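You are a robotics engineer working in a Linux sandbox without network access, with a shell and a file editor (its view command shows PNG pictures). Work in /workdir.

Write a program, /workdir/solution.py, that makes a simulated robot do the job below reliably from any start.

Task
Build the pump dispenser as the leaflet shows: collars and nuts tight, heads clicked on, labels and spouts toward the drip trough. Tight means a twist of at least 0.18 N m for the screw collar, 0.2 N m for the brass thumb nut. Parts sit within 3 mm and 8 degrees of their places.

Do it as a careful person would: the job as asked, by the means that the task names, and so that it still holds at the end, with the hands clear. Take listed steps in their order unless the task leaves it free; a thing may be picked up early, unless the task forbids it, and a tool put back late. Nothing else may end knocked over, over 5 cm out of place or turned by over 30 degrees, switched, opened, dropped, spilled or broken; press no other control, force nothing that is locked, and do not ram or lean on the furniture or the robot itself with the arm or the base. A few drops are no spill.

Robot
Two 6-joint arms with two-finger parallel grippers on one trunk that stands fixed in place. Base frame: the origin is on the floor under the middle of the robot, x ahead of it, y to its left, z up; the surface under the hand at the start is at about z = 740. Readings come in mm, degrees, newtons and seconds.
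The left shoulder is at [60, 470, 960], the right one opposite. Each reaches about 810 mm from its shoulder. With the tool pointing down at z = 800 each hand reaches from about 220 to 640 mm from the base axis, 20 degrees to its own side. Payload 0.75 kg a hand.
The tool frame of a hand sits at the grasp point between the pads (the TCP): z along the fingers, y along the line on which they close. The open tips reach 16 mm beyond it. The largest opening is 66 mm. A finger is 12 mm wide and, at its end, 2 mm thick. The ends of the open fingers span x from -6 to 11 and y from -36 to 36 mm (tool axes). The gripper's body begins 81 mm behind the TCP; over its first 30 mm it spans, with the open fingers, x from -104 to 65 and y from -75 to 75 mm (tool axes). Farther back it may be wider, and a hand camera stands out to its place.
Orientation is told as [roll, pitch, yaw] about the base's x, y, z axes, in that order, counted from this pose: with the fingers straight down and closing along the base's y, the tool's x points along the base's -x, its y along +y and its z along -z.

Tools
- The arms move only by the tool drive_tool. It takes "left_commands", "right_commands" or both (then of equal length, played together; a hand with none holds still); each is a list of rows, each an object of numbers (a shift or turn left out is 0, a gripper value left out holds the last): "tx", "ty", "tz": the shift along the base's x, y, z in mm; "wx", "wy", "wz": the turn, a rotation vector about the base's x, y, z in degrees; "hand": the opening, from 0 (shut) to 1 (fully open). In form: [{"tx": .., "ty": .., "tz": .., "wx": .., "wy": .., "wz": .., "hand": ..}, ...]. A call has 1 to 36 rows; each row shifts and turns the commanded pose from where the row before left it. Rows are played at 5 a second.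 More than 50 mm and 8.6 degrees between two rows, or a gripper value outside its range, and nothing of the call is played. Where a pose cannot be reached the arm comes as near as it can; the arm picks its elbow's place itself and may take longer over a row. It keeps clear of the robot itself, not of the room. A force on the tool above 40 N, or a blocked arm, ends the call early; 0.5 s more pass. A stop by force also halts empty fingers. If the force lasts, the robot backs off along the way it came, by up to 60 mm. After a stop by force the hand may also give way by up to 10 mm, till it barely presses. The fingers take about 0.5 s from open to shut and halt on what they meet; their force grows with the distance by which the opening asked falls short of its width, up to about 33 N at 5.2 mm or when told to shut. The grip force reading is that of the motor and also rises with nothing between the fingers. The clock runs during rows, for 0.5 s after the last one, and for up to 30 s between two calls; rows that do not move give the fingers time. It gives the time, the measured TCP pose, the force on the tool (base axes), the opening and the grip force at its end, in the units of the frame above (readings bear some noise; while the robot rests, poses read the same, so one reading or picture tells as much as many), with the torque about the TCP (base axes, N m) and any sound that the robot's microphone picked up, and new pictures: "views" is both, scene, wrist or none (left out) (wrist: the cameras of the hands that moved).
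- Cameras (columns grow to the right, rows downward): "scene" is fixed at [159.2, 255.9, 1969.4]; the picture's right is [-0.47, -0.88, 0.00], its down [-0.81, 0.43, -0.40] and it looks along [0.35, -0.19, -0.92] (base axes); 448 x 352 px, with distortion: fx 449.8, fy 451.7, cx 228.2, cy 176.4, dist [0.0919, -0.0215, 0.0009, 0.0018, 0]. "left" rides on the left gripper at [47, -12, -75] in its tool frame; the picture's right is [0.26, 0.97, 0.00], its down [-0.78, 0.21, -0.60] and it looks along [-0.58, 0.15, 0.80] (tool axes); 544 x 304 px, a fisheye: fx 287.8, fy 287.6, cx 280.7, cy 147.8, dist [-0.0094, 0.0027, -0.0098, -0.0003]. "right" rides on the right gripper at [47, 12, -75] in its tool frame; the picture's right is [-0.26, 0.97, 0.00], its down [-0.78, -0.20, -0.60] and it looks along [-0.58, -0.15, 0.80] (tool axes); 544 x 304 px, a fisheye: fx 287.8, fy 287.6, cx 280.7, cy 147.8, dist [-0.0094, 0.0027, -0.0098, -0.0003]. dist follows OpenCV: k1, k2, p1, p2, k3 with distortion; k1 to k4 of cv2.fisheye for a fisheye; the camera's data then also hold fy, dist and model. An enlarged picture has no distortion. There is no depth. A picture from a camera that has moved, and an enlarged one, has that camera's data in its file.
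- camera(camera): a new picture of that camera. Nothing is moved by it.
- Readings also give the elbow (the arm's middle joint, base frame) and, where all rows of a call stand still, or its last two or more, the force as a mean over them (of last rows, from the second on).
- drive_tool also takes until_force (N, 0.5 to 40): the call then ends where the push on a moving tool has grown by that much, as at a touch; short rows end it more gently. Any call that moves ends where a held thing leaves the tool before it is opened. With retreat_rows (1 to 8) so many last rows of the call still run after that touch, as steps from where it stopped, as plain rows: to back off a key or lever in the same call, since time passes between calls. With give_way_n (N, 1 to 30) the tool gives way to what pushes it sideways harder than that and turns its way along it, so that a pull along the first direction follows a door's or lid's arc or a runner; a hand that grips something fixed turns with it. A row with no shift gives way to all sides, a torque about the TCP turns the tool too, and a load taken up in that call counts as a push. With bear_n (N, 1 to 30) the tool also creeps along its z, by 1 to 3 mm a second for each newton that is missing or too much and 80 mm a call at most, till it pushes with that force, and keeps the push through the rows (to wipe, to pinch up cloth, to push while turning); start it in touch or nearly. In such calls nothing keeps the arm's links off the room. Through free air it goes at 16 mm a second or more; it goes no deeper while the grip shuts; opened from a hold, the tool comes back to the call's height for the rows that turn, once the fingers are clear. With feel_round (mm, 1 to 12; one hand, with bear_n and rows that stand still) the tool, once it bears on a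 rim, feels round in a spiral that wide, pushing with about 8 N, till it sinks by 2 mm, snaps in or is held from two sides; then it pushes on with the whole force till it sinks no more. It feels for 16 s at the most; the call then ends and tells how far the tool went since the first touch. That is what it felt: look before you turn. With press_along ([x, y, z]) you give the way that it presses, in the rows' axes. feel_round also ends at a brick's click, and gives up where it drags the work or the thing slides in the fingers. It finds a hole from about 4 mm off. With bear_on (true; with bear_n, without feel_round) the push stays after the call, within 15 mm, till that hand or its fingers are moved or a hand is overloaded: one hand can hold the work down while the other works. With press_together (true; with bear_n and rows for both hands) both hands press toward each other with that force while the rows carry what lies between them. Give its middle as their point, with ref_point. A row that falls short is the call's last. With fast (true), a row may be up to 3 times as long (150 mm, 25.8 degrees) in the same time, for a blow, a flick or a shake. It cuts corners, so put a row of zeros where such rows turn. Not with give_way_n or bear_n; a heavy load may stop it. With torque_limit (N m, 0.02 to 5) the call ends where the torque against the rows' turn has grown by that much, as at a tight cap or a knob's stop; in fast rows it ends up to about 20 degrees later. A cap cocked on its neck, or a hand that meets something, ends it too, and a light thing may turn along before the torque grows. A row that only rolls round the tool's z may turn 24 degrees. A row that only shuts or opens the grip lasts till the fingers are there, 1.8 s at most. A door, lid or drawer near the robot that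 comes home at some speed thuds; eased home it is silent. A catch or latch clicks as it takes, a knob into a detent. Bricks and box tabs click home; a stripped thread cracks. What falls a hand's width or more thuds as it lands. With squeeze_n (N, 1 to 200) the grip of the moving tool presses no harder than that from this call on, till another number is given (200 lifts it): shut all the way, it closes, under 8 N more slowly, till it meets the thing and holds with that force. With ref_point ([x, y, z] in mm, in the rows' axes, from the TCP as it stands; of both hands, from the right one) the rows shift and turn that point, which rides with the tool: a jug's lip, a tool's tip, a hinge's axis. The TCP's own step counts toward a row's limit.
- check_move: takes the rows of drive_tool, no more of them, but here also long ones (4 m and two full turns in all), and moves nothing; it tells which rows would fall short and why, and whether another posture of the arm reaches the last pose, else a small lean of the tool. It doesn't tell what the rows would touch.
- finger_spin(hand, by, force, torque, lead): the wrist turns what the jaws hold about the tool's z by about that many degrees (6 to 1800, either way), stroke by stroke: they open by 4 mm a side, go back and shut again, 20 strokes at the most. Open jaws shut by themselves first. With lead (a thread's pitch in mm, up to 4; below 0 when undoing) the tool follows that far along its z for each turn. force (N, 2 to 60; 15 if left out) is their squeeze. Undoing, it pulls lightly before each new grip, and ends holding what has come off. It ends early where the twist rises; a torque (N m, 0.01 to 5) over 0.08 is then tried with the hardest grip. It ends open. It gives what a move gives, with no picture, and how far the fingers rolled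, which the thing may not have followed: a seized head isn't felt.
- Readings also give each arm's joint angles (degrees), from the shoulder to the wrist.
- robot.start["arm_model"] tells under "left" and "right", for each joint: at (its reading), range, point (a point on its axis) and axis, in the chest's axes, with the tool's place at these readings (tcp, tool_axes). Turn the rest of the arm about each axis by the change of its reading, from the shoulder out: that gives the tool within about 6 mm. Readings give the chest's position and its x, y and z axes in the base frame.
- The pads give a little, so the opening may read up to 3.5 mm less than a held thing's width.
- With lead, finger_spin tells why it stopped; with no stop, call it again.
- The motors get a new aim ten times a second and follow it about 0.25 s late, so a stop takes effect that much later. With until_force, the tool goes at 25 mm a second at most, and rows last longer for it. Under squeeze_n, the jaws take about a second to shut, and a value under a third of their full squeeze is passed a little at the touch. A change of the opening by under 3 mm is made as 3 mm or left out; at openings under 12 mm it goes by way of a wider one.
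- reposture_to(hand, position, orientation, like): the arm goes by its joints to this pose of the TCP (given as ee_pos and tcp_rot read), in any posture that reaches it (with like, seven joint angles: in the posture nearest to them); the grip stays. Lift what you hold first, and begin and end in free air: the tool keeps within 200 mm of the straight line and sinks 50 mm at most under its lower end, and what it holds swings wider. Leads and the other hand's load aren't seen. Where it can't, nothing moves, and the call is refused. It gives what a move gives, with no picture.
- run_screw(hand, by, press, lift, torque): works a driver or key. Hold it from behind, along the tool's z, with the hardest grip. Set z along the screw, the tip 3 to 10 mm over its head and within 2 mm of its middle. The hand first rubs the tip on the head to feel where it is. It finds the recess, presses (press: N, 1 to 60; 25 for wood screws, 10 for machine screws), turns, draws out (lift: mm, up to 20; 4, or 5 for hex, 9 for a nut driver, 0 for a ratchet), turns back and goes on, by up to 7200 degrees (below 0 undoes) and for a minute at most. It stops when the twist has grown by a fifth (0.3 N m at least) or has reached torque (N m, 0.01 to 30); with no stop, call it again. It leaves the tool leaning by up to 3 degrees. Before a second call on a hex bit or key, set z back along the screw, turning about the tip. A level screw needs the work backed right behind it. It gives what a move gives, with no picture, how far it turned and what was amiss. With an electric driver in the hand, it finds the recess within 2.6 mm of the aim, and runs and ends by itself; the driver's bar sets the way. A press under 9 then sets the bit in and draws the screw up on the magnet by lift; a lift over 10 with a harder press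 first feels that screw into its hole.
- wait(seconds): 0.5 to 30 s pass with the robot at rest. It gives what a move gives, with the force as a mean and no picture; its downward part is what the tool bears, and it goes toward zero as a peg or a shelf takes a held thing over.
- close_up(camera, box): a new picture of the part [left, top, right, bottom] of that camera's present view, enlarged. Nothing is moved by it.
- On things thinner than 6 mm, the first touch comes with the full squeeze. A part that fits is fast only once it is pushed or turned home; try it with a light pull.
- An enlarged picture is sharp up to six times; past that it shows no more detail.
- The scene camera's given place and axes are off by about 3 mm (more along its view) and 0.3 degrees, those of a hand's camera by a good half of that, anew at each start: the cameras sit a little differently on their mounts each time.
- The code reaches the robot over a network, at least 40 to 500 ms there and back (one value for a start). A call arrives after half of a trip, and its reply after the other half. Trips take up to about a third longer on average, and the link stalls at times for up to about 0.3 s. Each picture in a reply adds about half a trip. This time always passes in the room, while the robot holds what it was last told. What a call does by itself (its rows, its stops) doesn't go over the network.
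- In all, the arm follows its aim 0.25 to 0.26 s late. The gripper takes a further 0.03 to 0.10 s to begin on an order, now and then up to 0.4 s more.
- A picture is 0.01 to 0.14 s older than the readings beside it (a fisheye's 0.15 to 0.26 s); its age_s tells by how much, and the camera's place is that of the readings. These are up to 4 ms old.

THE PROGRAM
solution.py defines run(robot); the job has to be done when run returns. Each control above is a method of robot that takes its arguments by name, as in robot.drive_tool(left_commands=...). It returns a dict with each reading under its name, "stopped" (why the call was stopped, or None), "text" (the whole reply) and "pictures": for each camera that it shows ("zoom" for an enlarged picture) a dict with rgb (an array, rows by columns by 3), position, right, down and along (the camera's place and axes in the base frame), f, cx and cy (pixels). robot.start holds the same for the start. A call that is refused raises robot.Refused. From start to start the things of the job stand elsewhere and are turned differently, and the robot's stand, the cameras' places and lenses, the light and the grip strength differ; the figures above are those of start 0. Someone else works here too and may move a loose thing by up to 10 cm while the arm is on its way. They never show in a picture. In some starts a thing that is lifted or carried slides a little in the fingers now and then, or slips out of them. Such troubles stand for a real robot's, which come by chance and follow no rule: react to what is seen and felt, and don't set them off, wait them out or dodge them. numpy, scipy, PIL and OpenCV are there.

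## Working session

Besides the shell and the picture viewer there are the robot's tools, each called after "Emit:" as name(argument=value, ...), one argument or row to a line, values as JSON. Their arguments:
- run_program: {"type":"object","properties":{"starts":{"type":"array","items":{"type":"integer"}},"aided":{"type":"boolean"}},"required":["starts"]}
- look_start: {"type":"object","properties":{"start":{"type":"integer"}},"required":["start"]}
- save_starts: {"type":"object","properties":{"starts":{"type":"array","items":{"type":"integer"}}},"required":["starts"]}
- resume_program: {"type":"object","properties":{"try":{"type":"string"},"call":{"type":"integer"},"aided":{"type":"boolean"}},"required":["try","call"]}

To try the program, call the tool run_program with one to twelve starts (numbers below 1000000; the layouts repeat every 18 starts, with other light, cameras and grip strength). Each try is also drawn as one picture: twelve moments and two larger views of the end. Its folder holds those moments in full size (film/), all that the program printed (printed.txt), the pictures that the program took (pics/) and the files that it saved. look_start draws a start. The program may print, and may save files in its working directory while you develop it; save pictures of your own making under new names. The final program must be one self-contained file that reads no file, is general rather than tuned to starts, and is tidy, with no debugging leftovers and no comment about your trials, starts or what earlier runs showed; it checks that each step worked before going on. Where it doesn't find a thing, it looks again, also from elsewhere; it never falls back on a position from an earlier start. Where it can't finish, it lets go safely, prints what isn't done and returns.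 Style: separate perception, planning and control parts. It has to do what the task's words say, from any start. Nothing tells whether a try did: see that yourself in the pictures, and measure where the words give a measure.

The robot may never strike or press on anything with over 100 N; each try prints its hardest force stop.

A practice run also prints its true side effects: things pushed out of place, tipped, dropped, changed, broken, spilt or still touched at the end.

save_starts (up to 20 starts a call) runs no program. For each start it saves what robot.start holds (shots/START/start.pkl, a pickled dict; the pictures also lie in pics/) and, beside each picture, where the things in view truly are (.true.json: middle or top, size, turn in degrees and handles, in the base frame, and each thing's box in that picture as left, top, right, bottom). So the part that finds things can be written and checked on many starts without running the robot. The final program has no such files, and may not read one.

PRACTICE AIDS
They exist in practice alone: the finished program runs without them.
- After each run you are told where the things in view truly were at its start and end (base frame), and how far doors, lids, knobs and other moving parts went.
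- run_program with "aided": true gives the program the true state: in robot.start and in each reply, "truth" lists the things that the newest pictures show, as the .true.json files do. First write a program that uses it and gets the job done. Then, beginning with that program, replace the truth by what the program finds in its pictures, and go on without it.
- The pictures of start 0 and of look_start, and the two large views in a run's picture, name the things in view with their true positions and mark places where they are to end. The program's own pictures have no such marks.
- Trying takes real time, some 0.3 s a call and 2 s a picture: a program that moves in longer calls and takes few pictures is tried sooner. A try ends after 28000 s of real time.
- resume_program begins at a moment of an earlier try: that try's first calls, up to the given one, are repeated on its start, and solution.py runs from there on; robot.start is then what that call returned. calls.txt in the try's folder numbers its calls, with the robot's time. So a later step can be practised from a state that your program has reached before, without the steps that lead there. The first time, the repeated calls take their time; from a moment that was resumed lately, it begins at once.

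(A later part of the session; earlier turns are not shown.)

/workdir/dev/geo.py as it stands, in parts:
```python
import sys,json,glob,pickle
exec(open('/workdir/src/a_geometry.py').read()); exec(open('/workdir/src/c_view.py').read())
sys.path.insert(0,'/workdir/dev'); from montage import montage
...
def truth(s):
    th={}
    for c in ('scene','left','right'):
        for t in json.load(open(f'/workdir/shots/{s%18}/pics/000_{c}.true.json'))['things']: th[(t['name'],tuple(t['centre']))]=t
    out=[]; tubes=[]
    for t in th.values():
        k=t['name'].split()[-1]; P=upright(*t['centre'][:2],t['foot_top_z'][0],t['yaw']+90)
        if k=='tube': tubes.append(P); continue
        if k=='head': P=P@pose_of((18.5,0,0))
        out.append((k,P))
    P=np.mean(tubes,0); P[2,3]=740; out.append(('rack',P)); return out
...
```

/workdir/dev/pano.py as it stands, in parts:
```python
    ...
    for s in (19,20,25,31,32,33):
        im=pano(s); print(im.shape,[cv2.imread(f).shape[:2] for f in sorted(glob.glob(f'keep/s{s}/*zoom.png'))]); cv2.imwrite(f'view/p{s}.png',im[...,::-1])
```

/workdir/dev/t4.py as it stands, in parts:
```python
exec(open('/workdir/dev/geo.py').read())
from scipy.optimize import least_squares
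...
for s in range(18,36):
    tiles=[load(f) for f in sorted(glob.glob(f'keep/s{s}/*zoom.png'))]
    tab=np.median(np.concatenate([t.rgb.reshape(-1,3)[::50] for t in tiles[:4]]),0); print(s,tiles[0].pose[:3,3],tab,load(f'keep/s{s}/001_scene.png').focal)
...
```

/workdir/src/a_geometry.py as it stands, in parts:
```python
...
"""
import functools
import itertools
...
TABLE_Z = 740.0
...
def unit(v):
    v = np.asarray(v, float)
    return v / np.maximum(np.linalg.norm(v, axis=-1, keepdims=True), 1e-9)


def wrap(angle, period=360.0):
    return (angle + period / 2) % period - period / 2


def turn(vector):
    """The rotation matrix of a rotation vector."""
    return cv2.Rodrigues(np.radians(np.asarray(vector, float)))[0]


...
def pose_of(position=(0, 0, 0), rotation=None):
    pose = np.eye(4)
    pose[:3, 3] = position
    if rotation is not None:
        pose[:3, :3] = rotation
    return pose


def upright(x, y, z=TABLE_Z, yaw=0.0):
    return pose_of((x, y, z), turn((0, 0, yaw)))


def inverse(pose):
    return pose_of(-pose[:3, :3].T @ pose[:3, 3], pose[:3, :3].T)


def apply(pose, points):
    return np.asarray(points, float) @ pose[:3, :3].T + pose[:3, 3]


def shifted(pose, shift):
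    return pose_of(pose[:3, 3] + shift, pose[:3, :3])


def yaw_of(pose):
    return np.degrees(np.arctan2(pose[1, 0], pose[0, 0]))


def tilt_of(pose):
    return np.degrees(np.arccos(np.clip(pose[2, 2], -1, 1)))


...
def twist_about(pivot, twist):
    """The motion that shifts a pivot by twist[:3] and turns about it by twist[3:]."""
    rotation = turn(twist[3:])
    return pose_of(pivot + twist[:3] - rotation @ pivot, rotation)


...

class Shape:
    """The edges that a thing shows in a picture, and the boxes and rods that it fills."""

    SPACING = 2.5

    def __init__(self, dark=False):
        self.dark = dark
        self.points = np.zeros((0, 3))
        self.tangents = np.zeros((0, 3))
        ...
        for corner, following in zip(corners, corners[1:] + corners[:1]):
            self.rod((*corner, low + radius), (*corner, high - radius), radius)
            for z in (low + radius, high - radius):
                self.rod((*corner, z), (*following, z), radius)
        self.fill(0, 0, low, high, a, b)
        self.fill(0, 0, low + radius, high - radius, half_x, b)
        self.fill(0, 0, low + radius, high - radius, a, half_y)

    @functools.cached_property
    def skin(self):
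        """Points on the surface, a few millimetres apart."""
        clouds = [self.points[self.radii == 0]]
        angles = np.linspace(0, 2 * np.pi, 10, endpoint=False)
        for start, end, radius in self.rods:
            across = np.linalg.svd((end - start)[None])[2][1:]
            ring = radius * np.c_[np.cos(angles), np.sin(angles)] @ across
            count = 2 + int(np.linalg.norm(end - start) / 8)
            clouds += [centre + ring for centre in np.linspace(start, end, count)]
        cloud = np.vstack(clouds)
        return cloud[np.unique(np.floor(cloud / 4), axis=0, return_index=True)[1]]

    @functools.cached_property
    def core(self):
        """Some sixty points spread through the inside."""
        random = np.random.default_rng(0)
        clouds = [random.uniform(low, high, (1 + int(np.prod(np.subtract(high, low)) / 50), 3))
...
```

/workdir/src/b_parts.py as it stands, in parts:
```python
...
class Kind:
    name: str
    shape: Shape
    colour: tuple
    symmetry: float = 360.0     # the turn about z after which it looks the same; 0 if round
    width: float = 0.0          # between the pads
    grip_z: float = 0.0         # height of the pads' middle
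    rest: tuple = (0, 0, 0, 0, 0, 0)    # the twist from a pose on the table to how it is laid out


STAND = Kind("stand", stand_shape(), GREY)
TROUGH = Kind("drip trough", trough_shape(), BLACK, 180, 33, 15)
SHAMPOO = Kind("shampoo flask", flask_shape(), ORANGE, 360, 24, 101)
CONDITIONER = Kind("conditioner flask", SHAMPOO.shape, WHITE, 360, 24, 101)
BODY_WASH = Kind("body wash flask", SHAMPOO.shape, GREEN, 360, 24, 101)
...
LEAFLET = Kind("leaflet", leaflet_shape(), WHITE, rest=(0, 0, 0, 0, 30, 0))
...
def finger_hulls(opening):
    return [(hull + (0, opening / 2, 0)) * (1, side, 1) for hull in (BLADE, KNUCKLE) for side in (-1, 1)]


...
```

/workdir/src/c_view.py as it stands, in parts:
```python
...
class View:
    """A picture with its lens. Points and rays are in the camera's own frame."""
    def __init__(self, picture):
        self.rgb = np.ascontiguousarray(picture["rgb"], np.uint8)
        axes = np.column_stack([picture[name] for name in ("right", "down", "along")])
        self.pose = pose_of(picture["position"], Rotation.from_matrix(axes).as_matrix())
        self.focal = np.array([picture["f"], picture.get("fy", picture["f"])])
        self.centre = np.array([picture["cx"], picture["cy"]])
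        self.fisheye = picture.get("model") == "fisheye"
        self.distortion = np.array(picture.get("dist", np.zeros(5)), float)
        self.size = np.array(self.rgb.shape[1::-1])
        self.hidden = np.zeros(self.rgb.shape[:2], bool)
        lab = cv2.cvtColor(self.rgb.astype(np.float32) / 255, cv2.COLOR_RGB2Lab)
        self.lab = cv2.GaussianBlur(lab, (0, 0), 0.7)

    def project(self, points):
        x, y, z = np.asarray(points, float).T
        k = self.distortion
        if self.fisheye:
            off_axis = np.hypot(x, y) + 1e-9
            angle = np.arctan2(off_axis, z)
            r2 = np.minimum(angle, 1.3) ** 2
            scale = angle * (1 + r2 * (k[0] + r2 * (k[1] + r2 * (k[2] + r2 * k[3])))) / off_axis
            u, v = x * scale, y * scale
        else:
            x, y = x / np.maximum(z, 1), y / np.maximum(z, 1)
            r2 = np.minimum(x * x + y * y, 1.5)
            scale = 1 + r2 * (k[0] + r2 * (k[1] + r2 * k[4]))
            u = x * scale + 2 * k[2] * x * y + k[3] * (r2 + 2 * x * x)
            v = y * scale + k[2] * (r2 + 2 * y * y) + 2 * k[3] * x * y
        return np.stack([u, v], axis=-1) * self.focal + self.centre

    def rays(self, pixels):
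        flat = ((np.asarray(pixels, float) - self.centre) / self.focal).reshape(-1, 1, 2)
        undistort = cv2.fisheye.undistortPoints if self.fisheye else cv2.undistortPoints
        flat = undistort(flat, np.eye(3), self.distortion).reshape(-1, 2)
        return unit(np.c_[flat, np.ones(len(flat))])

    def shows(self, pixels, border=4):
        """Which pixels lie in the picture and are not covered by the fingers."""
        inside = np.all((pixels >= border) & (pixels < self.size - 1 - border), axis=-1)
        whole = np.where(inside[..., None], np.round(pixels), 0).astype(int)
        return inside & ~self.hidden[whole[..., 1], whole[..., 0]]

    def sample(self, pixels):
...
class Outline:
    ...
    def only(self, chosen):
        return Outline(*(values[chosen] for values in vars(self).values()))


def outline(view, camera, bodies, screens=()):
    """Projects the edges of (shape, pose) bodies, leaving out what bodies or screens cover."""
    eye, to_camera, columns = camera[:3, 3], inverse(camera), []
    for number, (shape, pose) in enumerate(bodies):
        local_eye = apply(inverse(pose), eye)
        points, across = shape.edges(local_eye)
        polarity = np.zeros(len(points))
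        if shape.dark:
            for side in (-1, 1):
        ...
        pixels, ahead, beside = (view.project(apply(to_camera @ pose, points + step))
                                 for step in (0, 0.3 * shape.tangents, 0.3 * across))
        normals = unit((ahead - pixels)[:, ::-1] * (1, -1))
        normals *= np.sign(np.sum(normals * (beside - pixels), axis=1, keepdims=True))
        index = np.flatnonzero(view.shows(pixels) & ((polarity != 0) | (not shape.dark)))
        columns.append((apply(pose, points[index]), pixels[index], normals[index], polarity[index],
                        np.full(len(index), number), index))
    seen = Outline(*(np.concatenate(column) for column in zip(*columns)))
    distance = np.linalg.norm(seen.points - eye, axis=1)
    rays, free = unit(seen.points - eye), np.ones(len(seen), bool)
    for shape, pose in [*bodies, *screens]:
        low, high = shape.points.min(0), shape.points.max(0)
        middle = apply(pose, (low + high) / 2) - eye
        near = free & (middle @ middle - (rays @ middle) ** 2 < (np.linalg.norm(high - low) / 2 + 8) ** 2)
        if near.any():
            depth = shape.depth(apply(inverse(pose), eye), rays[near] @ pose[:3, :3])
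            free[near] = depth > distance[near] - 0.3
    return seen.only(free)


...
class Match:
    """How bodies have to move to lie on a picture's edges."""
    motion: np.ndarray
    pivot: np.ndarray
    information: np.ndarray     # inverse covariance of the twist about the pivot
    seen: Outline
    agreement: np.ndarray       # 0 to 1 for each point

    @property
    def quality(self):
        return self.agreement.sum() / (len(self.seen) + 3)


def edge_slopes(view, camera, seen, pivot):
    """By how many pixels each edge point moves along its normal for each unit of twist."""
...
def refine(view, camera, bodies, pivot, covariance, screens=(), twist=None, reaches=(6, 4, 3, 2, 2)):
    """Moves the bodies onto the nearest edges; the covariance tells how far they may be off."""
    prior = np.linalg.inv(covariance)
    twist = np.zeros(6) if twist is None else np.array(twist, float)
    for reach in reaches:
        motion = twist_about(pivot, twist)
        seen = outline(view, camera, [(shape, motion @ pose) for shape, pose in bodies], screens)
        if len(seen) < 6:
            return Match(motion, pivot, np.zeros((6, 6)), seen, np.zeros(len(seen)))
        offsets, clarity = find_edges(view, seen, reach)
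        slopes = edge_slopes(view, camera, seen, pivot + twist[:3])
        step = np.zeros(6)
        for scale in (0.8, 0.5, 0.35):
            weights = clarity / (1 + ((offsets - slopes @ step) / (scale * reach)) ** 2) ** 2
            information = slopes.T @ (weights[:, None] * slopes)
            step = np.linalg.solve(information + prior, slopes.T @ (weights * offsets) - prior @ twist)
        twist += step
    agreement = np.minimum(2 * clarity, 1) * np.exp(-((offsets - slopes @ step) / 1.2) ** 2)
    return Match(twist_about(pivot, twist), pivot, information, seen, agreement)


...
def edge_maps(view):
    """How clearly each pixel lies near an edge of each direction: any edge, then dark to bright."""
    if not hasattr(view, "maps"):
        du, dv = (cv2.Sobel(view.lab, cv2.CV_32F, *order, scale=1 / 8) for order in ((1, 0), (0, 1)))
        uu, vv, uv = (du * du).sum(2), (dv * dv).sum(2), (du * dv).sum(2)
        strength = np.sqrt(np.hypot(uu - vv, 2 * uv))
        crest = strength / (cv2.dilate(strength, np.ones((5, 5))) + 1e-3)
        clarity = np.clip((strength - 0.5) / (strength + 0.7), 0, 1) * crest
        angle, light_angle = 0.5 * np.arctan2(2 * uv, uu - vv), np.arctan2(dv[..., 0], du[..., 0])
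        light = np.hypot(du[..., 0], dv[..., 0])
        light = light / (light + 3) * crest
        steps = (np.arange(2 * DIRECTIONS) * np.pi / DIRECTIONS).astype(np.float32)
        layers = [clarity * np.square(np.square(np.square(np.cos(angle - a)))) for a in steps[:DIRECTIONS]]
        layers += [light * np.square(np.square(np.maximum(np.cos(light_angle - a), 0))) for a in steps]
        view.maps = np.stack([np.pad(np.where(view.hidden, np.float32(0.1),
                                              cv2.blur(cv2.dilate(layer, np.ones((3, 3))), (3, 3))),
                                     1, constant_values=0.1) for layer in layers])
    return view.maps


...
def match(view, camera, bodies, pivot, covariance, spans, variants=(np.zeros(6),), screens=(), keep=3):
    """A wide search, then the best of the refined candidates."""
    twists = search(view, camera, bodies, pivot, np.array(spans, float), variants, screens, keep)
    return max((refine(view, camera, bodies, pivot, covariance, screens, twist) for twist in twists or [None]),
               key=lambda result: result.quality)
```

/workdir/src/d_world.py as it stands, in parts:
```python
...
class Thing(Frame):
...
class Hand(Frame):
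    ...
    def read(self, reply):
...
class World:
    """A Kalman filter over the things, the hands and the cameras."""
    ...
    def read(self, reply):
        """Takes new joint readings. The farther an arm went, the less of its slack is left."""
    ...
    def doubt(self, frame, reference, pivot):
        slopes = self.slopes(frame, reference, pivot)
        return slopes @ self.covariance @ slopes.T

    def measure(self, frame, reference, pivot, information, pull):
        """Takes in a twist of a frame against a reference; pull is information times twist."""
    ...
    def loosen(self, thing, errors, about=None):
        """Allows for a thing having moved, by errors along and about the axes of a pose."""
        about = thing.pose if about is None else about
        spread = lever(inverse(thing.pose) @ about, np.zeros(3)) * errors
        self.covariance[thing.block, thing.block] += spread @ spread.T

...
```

```bash
cd /workdir && python - <<'E'
s=open('src/c_view.py').read()
s=s.replace('''        low, high = shape.points.min(0), shape.points.max(0)
        middle = apply(pose, (low + high) / 2) - eye
        near = free & (middle @ middle - (rays @ middle) ** 2 < (np.linalg.norm(high - low) / 2 + 8) ** 2)
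        if near.any():
            depth = shape.depth(apply(inverse(pose), eye), rays[near] @ pose[:3, :3])
            free[near] = depth > distance[near] - 0.3
    return seen.only(free)
''','''XXX''')
s=s.replace('''    distance = np.linalg.norm(seen.points - eye, axis=1)
    rays, free = unit(seen.points - eye), np.ones(len(seen), bool)
    for shape, pose in [*bodies, *screens]:
XXX''','''    return seen.only(in_sight(eye, seen.points, [*bodies, *screens]))
''')
s=s.replace('''def outline(view,''','''def in_sight(eye, points, screens):
    """Which points none of the (shape, pose) screens hides from the eye."""
    distance = np.linalg.norm(points - eye, axis=1)
    rays, free = unit(points - eye), np.ones(len(points), bool)
    for shape, pose in screens:
        middle = apply(pose, shape.middle) - eye
        near = free & (middle @ middle - (rays @ middle) ** 2 < shape.radius ** 2)
        if near.any():
            depth = shape.depth(apply(inverse(pose), eye), rays[near] @ pose[:3, :3])
            free[near] = depth > distance[near] - 0.3
    return free


def outline(view,''')
s=s.replace('''    def project(self, points):''','''    def crop(self, pixels, border):
        """The part of the view around some pixels."""
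        low = np.clip(pixels.min(0) - border, 0, self.size - 16).astype(int)
        high = np.clip(pixels.max(0) + border, low + 16, self.size).astype(int)
        part = copy.copy(self)
        part.rgb, part.lab, part.hidden = (np.ascontiguousarray(layer[low[1]:high[1], low[0]:high[0]])
                                           for layer in (self.rgb, self.lab, self.hidden))
        part.centre, part.size, part.maps = self.centre - low, high - low, None
        return part

    def cover(self, hulls):
        """A mask of the pixels that convex point sets cover."""
        mask = np.zeros(self.hidden.shape, np.uint8)
        for hull in hulls:
            points = ((hull[:, None] + hull[None]) / 2).reshape(-1, 3) if len(hull) < 60 else hull
            points = points[points[:, 2] > (-20 if self.fisheye else 20)]
            if len(points):
                pixels = np.clip(np.round(self.project(points)), -9000, 9000).astype(np.int32)
                cv2.fillConvexPoly(mask, cv2.convexHull(pixels), 1)
        return mask

    def project(self, points):''')
s=s.replace('''        self.lab = cv2.GaussianBlur(lab, (0, 0), 0.7)
''','''        self.lab = cv2.GaussianBlur(lab, (0, 0), 0.7)
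        self.maps = None
''').replace('if not hasattr(view, "maps"):','if view.maps is None:').replace('not covered by the fingers','not covered by the robot')
s=s.replace('''        x, y, z = np.asarray(points, float).T
''','''        x, y, z = np.moveaxis(np.asarray(points, float), -1, 0)
''')
i=s.index('    def rays(self'); j=s.index('    def shows(')
s=s[:i]+s[j:]
s=s.replace('''        whole = np.where(inside[..., None], np.round(pixels), 0).astype(int)
        return inside & ~self.hidden[whole[..., 1], whole[..., 0]]
''','''        return inside & ~self.pick(self.hidden, pixels)

    def pick(self, layer, pixels):
        whole = np.clip(np.round(pixels), 0, self.size - 1).astype(int)
        return layer[whole[..., 1], whole[..., 0]]
''')
s=s.replace('''    information: np.ndarray     # inverse covariance of the twist about the pivot
''','''    information: np.ndarray     # inverse covariance of the twist about the pivot
    pull: np.ndarray            # information times the twist that the edges alone ask for
''')
s=s.replace('np.zeros((6, 6)), seen, np.zeros(len(seen)))','np.zeros((6, 6)), np.zeros(6), seen, np.zeros(len(seen)))').replace('pivot, information, seen, agreement)','pivot, information, (information + prior) @ twist, seen, agreement)')
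s=s.rstrip('\n')+'''


def fit(view, camera, bodies, screens, seen, pivot, covariance):
    """Matches bodies, searching as widely as the covariance of their twist calls for."""
    root = np.linalg.cholesky(covariance)
    _, spread, directions = np.linalg.svd(edge_slopes(view, camera, seen, pivot) @ root, full_matrices=False)
    spread, directions = spread / np.sqrt(len(seen)), directions @ root.T
    if spread[0] < 1.2:
        return refine(view, camera, bodies, pivot, covariance, screens, reaches=(4, 3, 2))
    counts = np.minimum(np.round(spread[2:4] * 0.8), (4, 2)).astype(int)
    shares = itertools.product(*(2.5 * np.arange(-count, count + 1) / (count + 0.5) for count in counts))
    variants = [np.array(share) @ directions[2:4] for share in shares]
    part = view.crop(seen.pixels, 6 * spread[0] + 12)
    return match(part, camera, bodies, pivot, covariance, 3 * directions[:2], variants, screens, 2 + counts[1])


'''
open('src/c_view.py','w').write(s)
s=open('src/a_geometry.py').read()
s=s.replace('import functools','import copy\nimport functools')
s=s.replace('''    @functools.cached_property
    def core''','''    @functools.cached_property
    def middle(self):
        return (self.skin.min(0) + self.skin.max(0)) / 2

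    @functools.cached_property
    def radius(self):
        return np.linalg.norm(self.skin - self.middle, axis=1).max() + 1

    @functools.cached_property
    def core''')
s=s.replace('''UP = np''','''TABLE_AREA = np.array([(225.0, -570.0), (830.0, 630.0)])      # where things may lie
UP = np''')
s=s.replace('''class Shape:''','''def table_grid(step, area=TABLE_AREA):
    x, y = np.meshgrid(*(np.arange(low, high + 1, step) for low, high in np.transpose(area)))
    return np.c_[x.ravel(), y.ravel(), np.full(x.size, TABLE_Z)]


class Shape:''')
open('src/a_geometry.py','w').write(s)
E
cat > src/e_eyes.py <<'E'
# ======================================================================================
# Perception: tracking known things and finding new ones
# ======================================================================================

ON_TABLE = np.array([1.0, 1.0, 0.0, 0.0, 0.0, 1.0])      # the ways in which a standing thing can move
GOOD_MATCH = 0.5


class Sight:
    """One view of the world."""

    def __init__(self, world, view, camera):
        self.world, self.view, self.camera = world, view, camera
        self.quality = {}
        hulls = []
        for hand in world.hands.values():
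            own = hand is camera.parent
            hulls += [apply(hand.pose, hull) for hull in finger_hulls(hand.opening)] if own else hand.hulls()
        view.hidden = cv2.dilate(self.cover(hulls), np.ones((9, 9))) > 0

    def project(self, points):
        return self.view.project(apply(inverse(self.camera.pose), points))

    def cover(self, hulls):
        return self.view.cover([apply(inverse(self.camera.pose), hull) for hull in hulls])

    def screens(self, *but):
        return [thing.body for thing in self.world.all() if thing not in but]

    def confirms(self, thing):
        return self.quality.get(thing, 0) > GOOD_MATCH

    def fit(self, things, slack=np.zeros(6)):
        """Matches things as one rigid group; None if too little of them is in view."""
        bodies, screens = [thing.body for thing in things], self.screens(*things)
        seen = outline(self.view, self.camera.pose, bodies, screens)
        if len(seen) < 10:
            return None
        pivot = seen.points.mean(0)
        covariance = self.world.doubt(things[0], self.camera, pivot) + np.diag(np.square(slack) + 0.05)
        return fit(self.view, self.camera.pose, bodies, screens, seen, pivot, covariance)

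    def believe(self, frame, found, roughness=1.0):
        """Feeds a match to the filter, allowing for small errors of the models."""
        ray = found.pivot - self.camera.position
        error = roughness * max(0.2, 0.4 * np.linalg.norm(ray) / self.view.focal[0])
        share = error / (np.linalg.norm(found.seen.points.std(0)) + 1)
        noise = np.diag([error ** 2] * 3 + [np.degrees(share) ** 2] * 3)
        noise[:3, :3] += np.outer(ray, ray) * share ** 2
        damping = np.linalg.inv(np.eye(6) + found.information @ noise)
        self.world.measure(frame, self.camera, found.pivot, damping @ found.information, damping @ found.pull)

    def track(self, *wanted):
        """Finds the camera's pose from all that stands in view, then the pose of each thing."""
        standing = [thing for thing in self.world.all() if not isinstance(thing.root, Hand)]
        standing.sort(key=lambda thing: np.linalg.norm(thing.position - self.camera.position))
        steady = [thing for thing in standing if self.steady(thing)]
        if steady and np.trace(self.world.doubt(steady[0], self.camera, steady[0].position)) > 6:
            found = self.fit(steady)
            if found and found.quality > 0.4 and len(found.seen) > 100:
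                self.believe(steady[np.bincount(found.seen.owner).argmax()], found, roughness=4)
        for thing in sorted(self.world.all(), key=lambda thing: -len(thing.kind.shape.points)):
            if thing in wanted or (thing in steady and self.is_landmark(thing)):
                self.follow(thing, thing in wanted)
        return self

    def steady(self, thing):
        return np.trace(self.world.doubt(thing, self.world.scene, thing.position)[:2, :2]) < 40

    def is_landmark(self, thing):
        size = thing.kind.shape.radius * self.view.focal[0] / np.linalg.norm(thing.position - self.camera.position)
        return size > 14 and thing.kind is not CRADLE

    def follow(self, thing, insist):
        found = self.fit([thing])
        if not found:
            return
        if insist and found.quality < 0.65 and not thing.fitted:
            slack = 5 * ON_TABLE if thing.parent is None else np.array([2, 2, 2, 4, 4, 4])
            wider = self.fit([thing], slack)
            if wider.quality > max(GOOD_MATCH, found.quality + 0.12):
                self.world.loosen(thing, slack, pose_of(wider.pivot))
                found = wider
        self.quality[thing] = found.quality
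        if self.confirms(thing):
            self.believe(thing, found, roughness=4 if thing.kind is LEAFLET else 1)

    @functools.cached_property
    def colours(self):
        """Each pixel's colour against the table's, as the kinds' colour bounds take it."""
        pixels = self.project(table_grid(15))
        smooth = np.log(cv2.blur(self.view.rgb, (3, 3)).astype(np.float32) + 10)
        table = self.view.pick(smooth, pixels[self.view.shows(pixels)])
        red, green, blue = np.moveaxis(smooth - (np.median(table, axis=0) if len(table) else 0), 2, 0)
        return np.dstack([green, red - green, blue - green])

    def unexplained(self, kind):
        """The pixels of a kind's colour that belong to no known thing."""
        known = self.cover([thing.skin for thing in self.world.all()
                            if thing.kind.colour is kind.colour or thing.kind is LEAFLET
                            or kind.colour in (GREY, WHITE) or (kind.colour is BLACK and thing.kind is not STAND)])
        return (cv2.inRange(self.colours, *kind.colour) > 0) & ~self.view.hidden & (known == 0)

    def detect(self, kind, rest, area=TABLE_AREA):
        """The best (score, pose, match) of a thing that rests in the given way in an area."""
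        mask, shape = self.unexplained(kind), kind.shape
        step = 8 if shape.radius > 70 else 4
        core = apply(rest, shape.core)
        rest, core = shifted(rest, core.mean(0) * (-1, -1, 0)), core - core.mean(0) * (1, 1, 0)
        spots = table_grid(step, area)
        blurred = cv2.blur(mask.astype(np.float32), (15, 15))
        pixels = self.project(spots + core.mean(0))
        spots = spots[self.view.shows(pixels) & (self.view.pick(blurred, pixels) > 0.1)]
        period = kind.symmetry if tilt_of(rest) < 1 else 360
        yaws = np.arange(-period / 2, period / 2, 6 if shape.radius > 70 else 10) if period else np.zeros(1)
        filled = np.array([self.view.pick(mask, self.project(spots[:, None] + core @ turn(yaw * UP).T)).mean(1)
                           for yaw in yaws])
        best = 0, None, None
        for _ in range(3):
            if not filled.size or filled.max() < 0.25:
                break
            spot = spots[filled.max(0).argmax()]
            near = np.linalg.norm(spots - spot, axis=1) < 30
            variants = [np.r_[spots[near][row.argmax()] - spot, yaw * UP]
                        for yaw, row in zip(yaws, filled[:, near]) if row.max() > 0.85 * filled.max()]
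            pose = shifted(rest, spot)
            corners = spot + core.mean(0) + np.array(list(itertools.product((-1, 1), repeat=3))) * (shape.radius + 15)
            found = match(self.view.crop(self.project(corners), 10), self.camera.pose, [(shape, pose)], spot,
                          np.diag([400, 400, 0.01, 0.01, 0.01, 1e6]), 10 * np.eye(6)[:2], variants, self.screens())
            pose = found.motion @ pose
            score = found.quality * min(1, 2.5 * self.view.pick(mask, self.project(apply(pose, shape.core))).mean())
            best = max(best, (score, pose, found), key=lambda item: item[0])
            filled[:, near] = 0
        return best

    def find(self, thing, area=TABLE_AREA):
        """Looks for a lost thing, and puts it back in the world if it is there."""
        score, pose, found = self.detect(thing.kind, twist_about(np.zeros(3), np.array(thing.kind.rest)), area)
        self.quality[thing] = score
        if score > (0.75 if thing.kind.shape.dark else 0.55):
            self.world.put(thing, None, pose, 30 * ON_TABLE + 0.15)
            found.pivot, found.pull = apply(found.motion, found.pivot), np.zeros(6)
            self.believe(thing, found)
        return not thing.lost


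def stitched(views):
    """Joins enlarged pictures from one camera into a single view; also gives the mask of its gaps."""
    focal = np.median([view.focal[0] for view in views])
    low = np.min([-view.centre / view.focal for view in views], axis=0) * focal
    high = np.max([(view.size - view.centre) / view.focal for view in views], axis=0) * focal
    width, height = (high - low).astype(int)
    rgb = np.zeros((height, width, 3), np.uint8)
    for view in views:
        scale = focal / view.focal
        cv2.warpAffine(view.rgb, np.c_[np.diag(scale), -low - scale * view.centre], (width, height), rgb,
                       cv2.INTER_LINEAR, cv2.BORDER_TRANSPARENT)
    right, down, along, position = views[0].pose[:3].T
    return View(dict(rgb=rgb, right=right, down=down, along=along, position=position, f=focal, cx=-low[0], cy=-low[1]))


E
sed -i 's/; also gives the mask of its gaps\./\./; s/view.hidden = cv2.dilate(self.cover(hulls), np.ones((9, 9))) > 0/blank = view.rgb.max(axis=2) == 0 if camera is world.scene else False\n        view.hidden = cv2.dilate(self.cover(hulls) | blank, np.ones((9, 9))) > 0/' src/e_eyes.py
cat > dev/lib.py <<'E'
import sys,json,glob,pickle,time,os
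for _f in sorted(glob.glob('/workdir/src/[a-y]_*.py')): exec(compile(open(_f).read(),_f,'exec'))
sys.path.insert(0,'/workdir/dev'); from montage import montage
np.set_printoptions(suppress=True,linewidth=200,precision=2)
def load(f):
    d=json.load(open(f.replace('.png','.json'))); d['rgb']=cv2.imread(f)[...,::-1]; return View(d)
def overlay(sight,s=1,things=None):
    v=sight.view; im=cv2.resize(v.rgb[...,::-1],None,fx=s,fy=s,interpolation=cv2.INTER_CUBIC)
    h=cv2.resize(v.hidden.astype(np.uint8),im.shape[1::-1])>0; im[h,0]=np.minimum(im[h,0].astype(int)+50,255)
    for t in things or sight.world.all():
        seen=outline(v,sight.camera.pose,[t.body],sight.screens(t)); q=sight.quality.get(t)
        c=(255,255,0) if q is None else (0,255,0) if q>.5 else (0,0,255)
        for p in seen.pixels: cv2.circle(im,tuple(np.round(((p+.5)*s-.5)*16).astype(int)),8,c,-1,cv2.LINE_AA,4)
    return im
def truth(s):
    th={}
    for c in ('scene','left','right'):
        for t in json.load(open(f'/workdir/shots/{s%18}/pics/000_{c}.true.json'))['things']: th[(t['name'],tuple(t['centre']))]=t
    out=[]
    for t in th.values():
        P=upright(*t['centre'][:2],t['foot_top_z'][0],t['yaw']+90)
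        if 'head' in t['name']: P=P@pose_of((18.5,0,0))
        out.append((t['name'],P))
    return out
E
cat > dev/t5.py <<'E'
exec(open('/workdir/dev/lib.py').read())
for s in map(int,sys.argv[1:]):
    w=World(pickle.load(open(f'shots/{s%18}/start.pkl','rb'))); w.read(pickle.load(open(f'keep/s{s}/log.pkl','rb'))[0][3])
    v=stitched([load(f) for f in sorted(glob.glob(f'keep/s{s}/*zoom.png'))]); w.scene.local=v.pose
    sight=Sight(w,v,w.scene); t0=time.time(); T=truth(s); o=''
    for k in(LEAFLET,STAND,SHAMPOO,BODY_WASH,RACK,BAR,CONDITIONER,TROUGH,HEAD,HEAD,HEAD,COLLAR,COLLAR,COLLAR,NUT,NUT):
        t=Thing(w,k,None,np.eye(4),np.ones(6)); t.lost=True; ok=sight.find(t)
        c=[P for n,P in T if k.name in n]
        o+=f' {k.name.split()[-1][:4]} {sight.quality[t]:.2f}'
        if not ok: o+=' MISSING'
        elif c:
            P=min(c,key=lambda P:np.linalg.norm(P[:3,3]-t.position)); d=np.linalg.norm(P[:3,3]-t.position); a=wrap(yaw_of(P)-yaw_of(t.pose),90 if k in FLASKS else k.symmetry or 1)
            if (d>22 and k is not NUT) or abs(a)>3: o+=f' OFF {d:.0f} {a:.0f}'
        elif k is LEAFLET: o+=f' {t.position[:2].round()} {yaw_of(t.pose):.0f}'
    print(s,f'{time.time()-t0:.1f}s',o); cv2.imwrite(f'view/p{s}.png',overlay(sight))
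    pickle.dump([(t.kind.name,t.pose) for t in w.all()],open(f'keep/s{s}/found.pkl','wb'))
E
python dev/t5.py $(seq 18 35)
```

```text
18 5.6s  leaf 0.51 MISSING stan 0.62 flas 0.75 flas 0.81 rack 0.73 bar 0.76 flas 0.52 MISSING trou 0.89 head 0.95 head 0.95 head 0.95 coll 0.94 coll 0.93 coll 0.92 nut 0.81 nut 0.75
19 5.3s  leaf 0.40 MISSING stan 0.72 flas 0.85 flas 0.83 rack 0.60 bar 0.82 flas 0.48 MISSING trou 0.94 head 0.96 head 0.94 head 0.49 MISSING coll 0.94 coll 0.94 coll 0.93 nut 0.68 nut 0.66
20 6.3s  leaf 0.51 MISSING stan 0.55 flas 0.76 flas 0.77 rack 0.67 bar 0.89 flas 0.39 MISSING trou 0.82 head 0.95 head 0.95 head 0.95 coll 0.94 coll 0.94 coll 0.91 nut 0.71 nut 0.70
21 6.0s  leaf 0.55 MISSING stan 0.70 flas 0.85 flas 0.82 rack 0.61 bar 0.73 flas 0.36 MISSING trou 0.90 head 0.95 head 0.39 MISSING head 0.39 MISSING coll 0.93 coll 0.93 coll 0.92 nut 0.68 nut 0.66
22 5.8s  leaf 0.46 MISSING stan 0.65 flas 0.81 flas 0.79 rack 0.64 bar 0.81 flas 0.41 MISSING trou 0.85 head 0.95 head 0.40 MISSING head 0.40 MISSING coll 0.94 coll 0.93 coll 0.93 nut 0.73 nut 0.68
23 5.7s  leaf 0.58 [868. 120.] -159 stan 0.56 flas 0.76 flas 0.71 rack 0.69 bar 0.81 flas 0.42 MISSING trou 0.82 head 0.95 head 0.95 head 0.93 coll 0.93 coll 0.92 coll 0.92 nut 0.89 nut 0.82
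24 5.7s  leaf 0.44 MISSING stan 0.66 flas 0.78 flas 0.75 rack 0.73 bar 0.74 flas 0.33 MISSING trou 0.91 head 0.95 head 0.95 head 0.93 coll 0.92 coll 0.91 coll 0.91 nut 0.85 nut 0.80
25 5.2s  leaf 0.45 MISSING stan 0.68 flas 0.83 flas 0.83 rack 0.65 bar 0.75 flas 0.48 MISSING trou 0.95 head 0.95 head 0.93 head 0.47 MISSING coll 0.94 coll 0.93 coll 0.91 nut 0.74 nut 0.62
26 5.5s  leaf 0.39 MISSING stan 0.69 flas 0.86 flas 0.85 rack 0.66 bar 0.76 flas 0.40 MISSING trou 0.93 head 0.96 head 0.95 head 0.43 MISSING coll 0.94 coll 0.94 coll 0.91 nut 0.88 nut 0.76
27 6.2s  leaf 0.51 MISSING stan 0.69 flas 0.73 flas 0.75 rack 0.66 bar 0.75 flas 0.36 MISSING trou 0.81 head 0.91 head 0.93 head 0.40 MISSING coll 0.88 coll 0.88 coll 0.87 nut 0.72 nut 0.67
28 5.4s  leaf 0.43 MISSING stan 0.69 flas 0.90 flas 0.82 rack 0.66 bar 0.74 flas 0.47 MISSING trou 0.88 head 0.44 MISSING head 0.44 MISSING head 0.44 MISSING coll 0.94 coll 0.94 coll 0.94 nut 0.75 nut 0.70
29 5.6s  leaf 0.38 MISSING stan 0.66 flas 0.91 flas 0.85 rack 0.68 bar 0.93 flas 0.48 MISSING trou 0.91 head 0.96 head 0.95 head 0.95 coll 0.94 coll 0.94 coll 0.94 nut 0.70 nut 0.55
30 5.4s  leaf 0.49 MISSING stan 0.62 flas 0.86 flas 0.89 rack 0.57 bar 0.77 flas 0.39 MISSING trou 0.79 head 0.94 head 0.47 MISSING head 0.47 MISSING coll 0.93 coll 0.93 coll 0.91 nut 0.75 nut 0.65
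31 6.4s  leaf 0.59 [893.  -7.] 173 stan 0.68 flas 0.78 flas 0.54 MISSING rack 0.69 bar 0.91 flas 0.37 MISSING trou 0.83 head 0.42 MISSING head 0.42 MISSING head 0.42 MISSING coll 0.86 coll 0.49 MISSING coll 0.49 MISSING nut 0.68 nut 0.22 MISSING
32 5.9s  leaf 0.47 MISSING stan 0.67 flas 0.81 flas 0.80 rack 0.67 bar 0.80 flas 0.40 MISSING trou 0.77 head 0.29 MISSING head 0.29 MISSING head 0.29 MISSING coll 0.93 coll 0.96 coll 0.92 nut 0.73 nut 0.71
33 6.1s  leaf 0.69 [832. 124.] -180 stan 0.66 flas 0.84 flas 0.80 rack 0.69 bar 0.75 flas 0.42 MISSING trou 0.70 MISSING head 0.40 MISSING head 0.40 MISSING head 0.40 MISSING coll 0.92 coll 0.90 coll 0.39 MISSING nut 0.65 nut 0.63
34 5.5s  leaf 0.40 MISSING stan 0.62 flas 0.80 flas 0.82 rack 0.73 bar 0.72 flas 0.43 MISSING trou 0.83 head 0.94 head 0.93 head 0.94 coll 0.94 coll 0.90 coll 0.89 nut 0.74 nut 0.55
35 5.9s  leaf 0.42 MISSING stan 0.69 flas 0.79 flas 0.79 rack 0.72 bar 0.75 flas 0.45 MISSING trou 0.90 head 0.96 head 0.95 head 0.95 coll 0.94 coll 0.93 coll 0.93 nut 0.82 nut 0.79
```

```bash
cd /workdir && python - <<'E'
s=open('src/e_eyes.py').read()
s=s.replace('''        for _ in range(3):
            if not filled.size or filled.max() < 0.25:
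                break''','''        for attempt in range(8):
            if not filled.size or filled.max() < 0.2 or best[0] > (0.85 if attempt < 2 else kind.score):
                break''')
s=s.replace('min(1, 2.5 * self','min(1, 5 * self').replace('if score > (0.75 if thing.kind.shape.dark else 0.55):','if score > thing.kind.score:')
open('src/e_eyes.py','w').write(s)
s=open('src/b_parts.py').read()
s=s.replace('''to how it is laid out
''','''to how it is laid out

    @property
    def score(self):
        """How well it has to match to count as found."""
        return 0.68 if self.shape.dark else 0.5
''')
open('src/b_parts.py','w').write(s)
s=open('dev/t5.py').read()
s=s.replace('ok=sight.find(t)','''ok=(sight.find(t) if k is not LEAFLET else s0.find(t,TABLE_AREA+[(300,0),(150,0)])); sight.quality.update(s0.quality)''').replace("o=''","o=''; s0=Sight(w,load(f'keep/s{s}/001_scene.png'),w.scene)")
open('dev/t5.py','w').write(s)
E
export OMP_NUM_THREADS=1; (python dev/t5.py $(seq 18 26) > /tmp/a.txt & python dev/t5.py $(seq 27 35) > /tmp/b.txt; wait); cat /tmp/a.txt /tmp/b.txt
```

```text
18 4.9s  leaf 0.68 [998. -99.] 171 stan 0.62 flas 0.75 flas 0.81 rack 0.73 bar 0.76 flas 0.52 OFF 598 21 trou 0.89 head 0.95 head 0.95 head 0.95 coll 0.94 coll 0.93 coll 0.92 nut 0.81 nut 0.75
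19 5.3s  leaf 0.71 [1008.   -9.] 177 stan 0.72 flas 0.85 flas 0.83 rack 0.60 bar 0.82 flas 0.48 MISSING trou 0.94 head 0.96 head 0.94 head 0.94 coll 0.94 coll 0.94 coll 0.93 nut 0.68 nut 0.66
20 6.1s  leaf 0.66 [964. 111.] -170 stan 0.55 flas 0.76 flas 0.77 rack 0.67 bar 0.89 flas 0.46 MISSING trou 0.82 head 0.95 head 0.95 head 0.95 coll 0.94 coll 0.91 coll 0.94 nut 0.71 nut 0.70
21 5.4s  leaf 0.54 [857.  62.] -148 stan 0.70 flas 0.85 flas 0.82 rack 0.61 bar 0.73 flas 0.49 MISSING trou 0.90 head 0.95 head 0.94 head 0.92 coll 0.93 coll 0.92 coll 0.93 nut 0.68 nut 0.66
22 5.6s  leaf 0.59 [1035.  -52.] -174 stan 0.65 flas 0.81 flas 0.79 rack 0.64 bar 0.81 flas 0.49 MISSING trou 0.85 head 0.95 head 0.94 head 0.94 coll 0.93 coll 0.93 coll 0.94 nut 0.73 nut 0.68
23 5.0s  leaf 0.56 [965. 167.] -179 stan 0.56 flas 0.76 flas 0.71 rack 0.69 bar 0.81 flas 0.47 MISSING trou 0.82 head 0.93 head 0.95 head 0.95 coll 0.92 coll 0.93 coll 0.92 nut 0.89 nut 0.82
24 3.4s  leaf 0.66 [732.  14.] 7 stan 0.66 flas 0.78 flas 0.75 rack 0.73 bar 0.74 flas 0.78 trou 0.91 head 0.95 head 0.95 head 0.93 coll 0.92 coll 0.91 coll 0.91 nut 0.85 nut 0.80
25 4.6s  leaf 0.71 [1017. -171.] 176 stan 0.68 flas 0.83 flas 0.83 rack 0.65 bar 0.75 flas 0.54 OFF 361 14 trou 0.95 head 0.95 head 0.93 head 0.93 coll 0.94 coll 0.91 coll 0.93 nut 0.74 nut 0.62
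26 5.0s  leaf 0.58 [1019.   40.] -176 stan 0.69 flas 0.86 flas 0.85 rack 0.66 bar 0.76 flas 0.40 MISSING trou 0.93 head 0.96 head 0.95 head 0.94 coll 0.94 coll 0.94 coll 0.91 nut 0.88 nut 0.76
27 6.5s  leaf 0.57 [913. 156.] -180 stan 0.69 flas 0.73 flas 0.75 rack 0.66 bar 0.75 flas 0.38 MISSING trou 0.81 head 0.91 head 0.93 head 0.93 coll 0.87 coll 0.88 coll 0.88 nut 0.72 nut 0.67
28 5.4s  leaf 0.61 [946. 195.] -154 stan 0.69 flas 0.90 flas 0.82 rack 0.66 bar 0.74 flas 0.47 MISSING trou 0.88 head 0.94 head 0.93 head 0.95 coll 0.94 coll 0.94 coll 0.94 nut 0.75 nut 0.70
29 5.4s  leaf 0.58 [1028.   27.] -171 stan 0.66 flas 0.91 flas 0.85 rack 0.68 bar 0.93 flas 0.48 MISSING trou 0.91 head 0.95 head 0.96 head 0.95 coll 0.94 coll 0.94 coll 0.94 nut 0.70 nut 0.55
30 5.3s  leaf 0.77 [995.  63.] 174 stan 0.62 flas 0.86 flas 0.89 rack 0.57 bar 0.77 flas 0.45 MISSING trou 0.79 head 0.94 head 0.91 head 0.90 coll 0.93 coll 0.91 coll 0.93 nut 0.75 nut 0.65
31 7.1s  leaf 0.61 [902.  23.] 176 stan 0.68 flas 0.78 flas 0.54 rack 0.69 bar 0.91 flas 0.37 MISSING trou 0.83 head 0.91 head 0.93 head 0.45 MISSING coll 0.86 coll 0.49 MISSING coll 0.49 MISSING nut 0.68 nut 0.38 MISSING
32 6.0s  leaf 0.82 [1005.  229.] 175 stan 0.67 flas 0.81 flas 0.80 rack 0.67 bar 0.80 flas 0.41 MISSING trou 0.77 head 0.39 MISSING head 0.39 MISSING head 0.39 MISSING coll 0.92 coll 0.93 coll 0.96 nut 0.73 nut 0.71
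33 3.6s  leaf 0.68 [777. 139.] 1 stan 0.66 flas 0.84 flas 0.80 rack 0.69 bar 0.75 flas 0.78 trou 0.70 head 0.92 head 0.93 head 0.92 coll 0.90 coll 0.92 coll 0.93 nut 0.65 nut 0.63
34 5.3s  leaf 0.80 [1002.   37.] -178 stan 0.62 flas 0.80 flas 0.82 rack 0.73 bar 0.72 flas 0.43 MISSING trou 0.83 head 0.94 head 0.93 head 0.94 coll 0.90 coll 0.94 coll 0.89 nut 0.74 nut 0.55
35 3.3s  leaf 0.70 [713. 126.] 7 stan 0.69 flas 0.79 flas 0.79 rack 0.72 bar 0.75 flas 0.81 trou 0.90 head 0.95 head 0.95 head 0.96 coll 0.94 coll 0.93 coll 0.93 nut 0.82 nut 0.79
```

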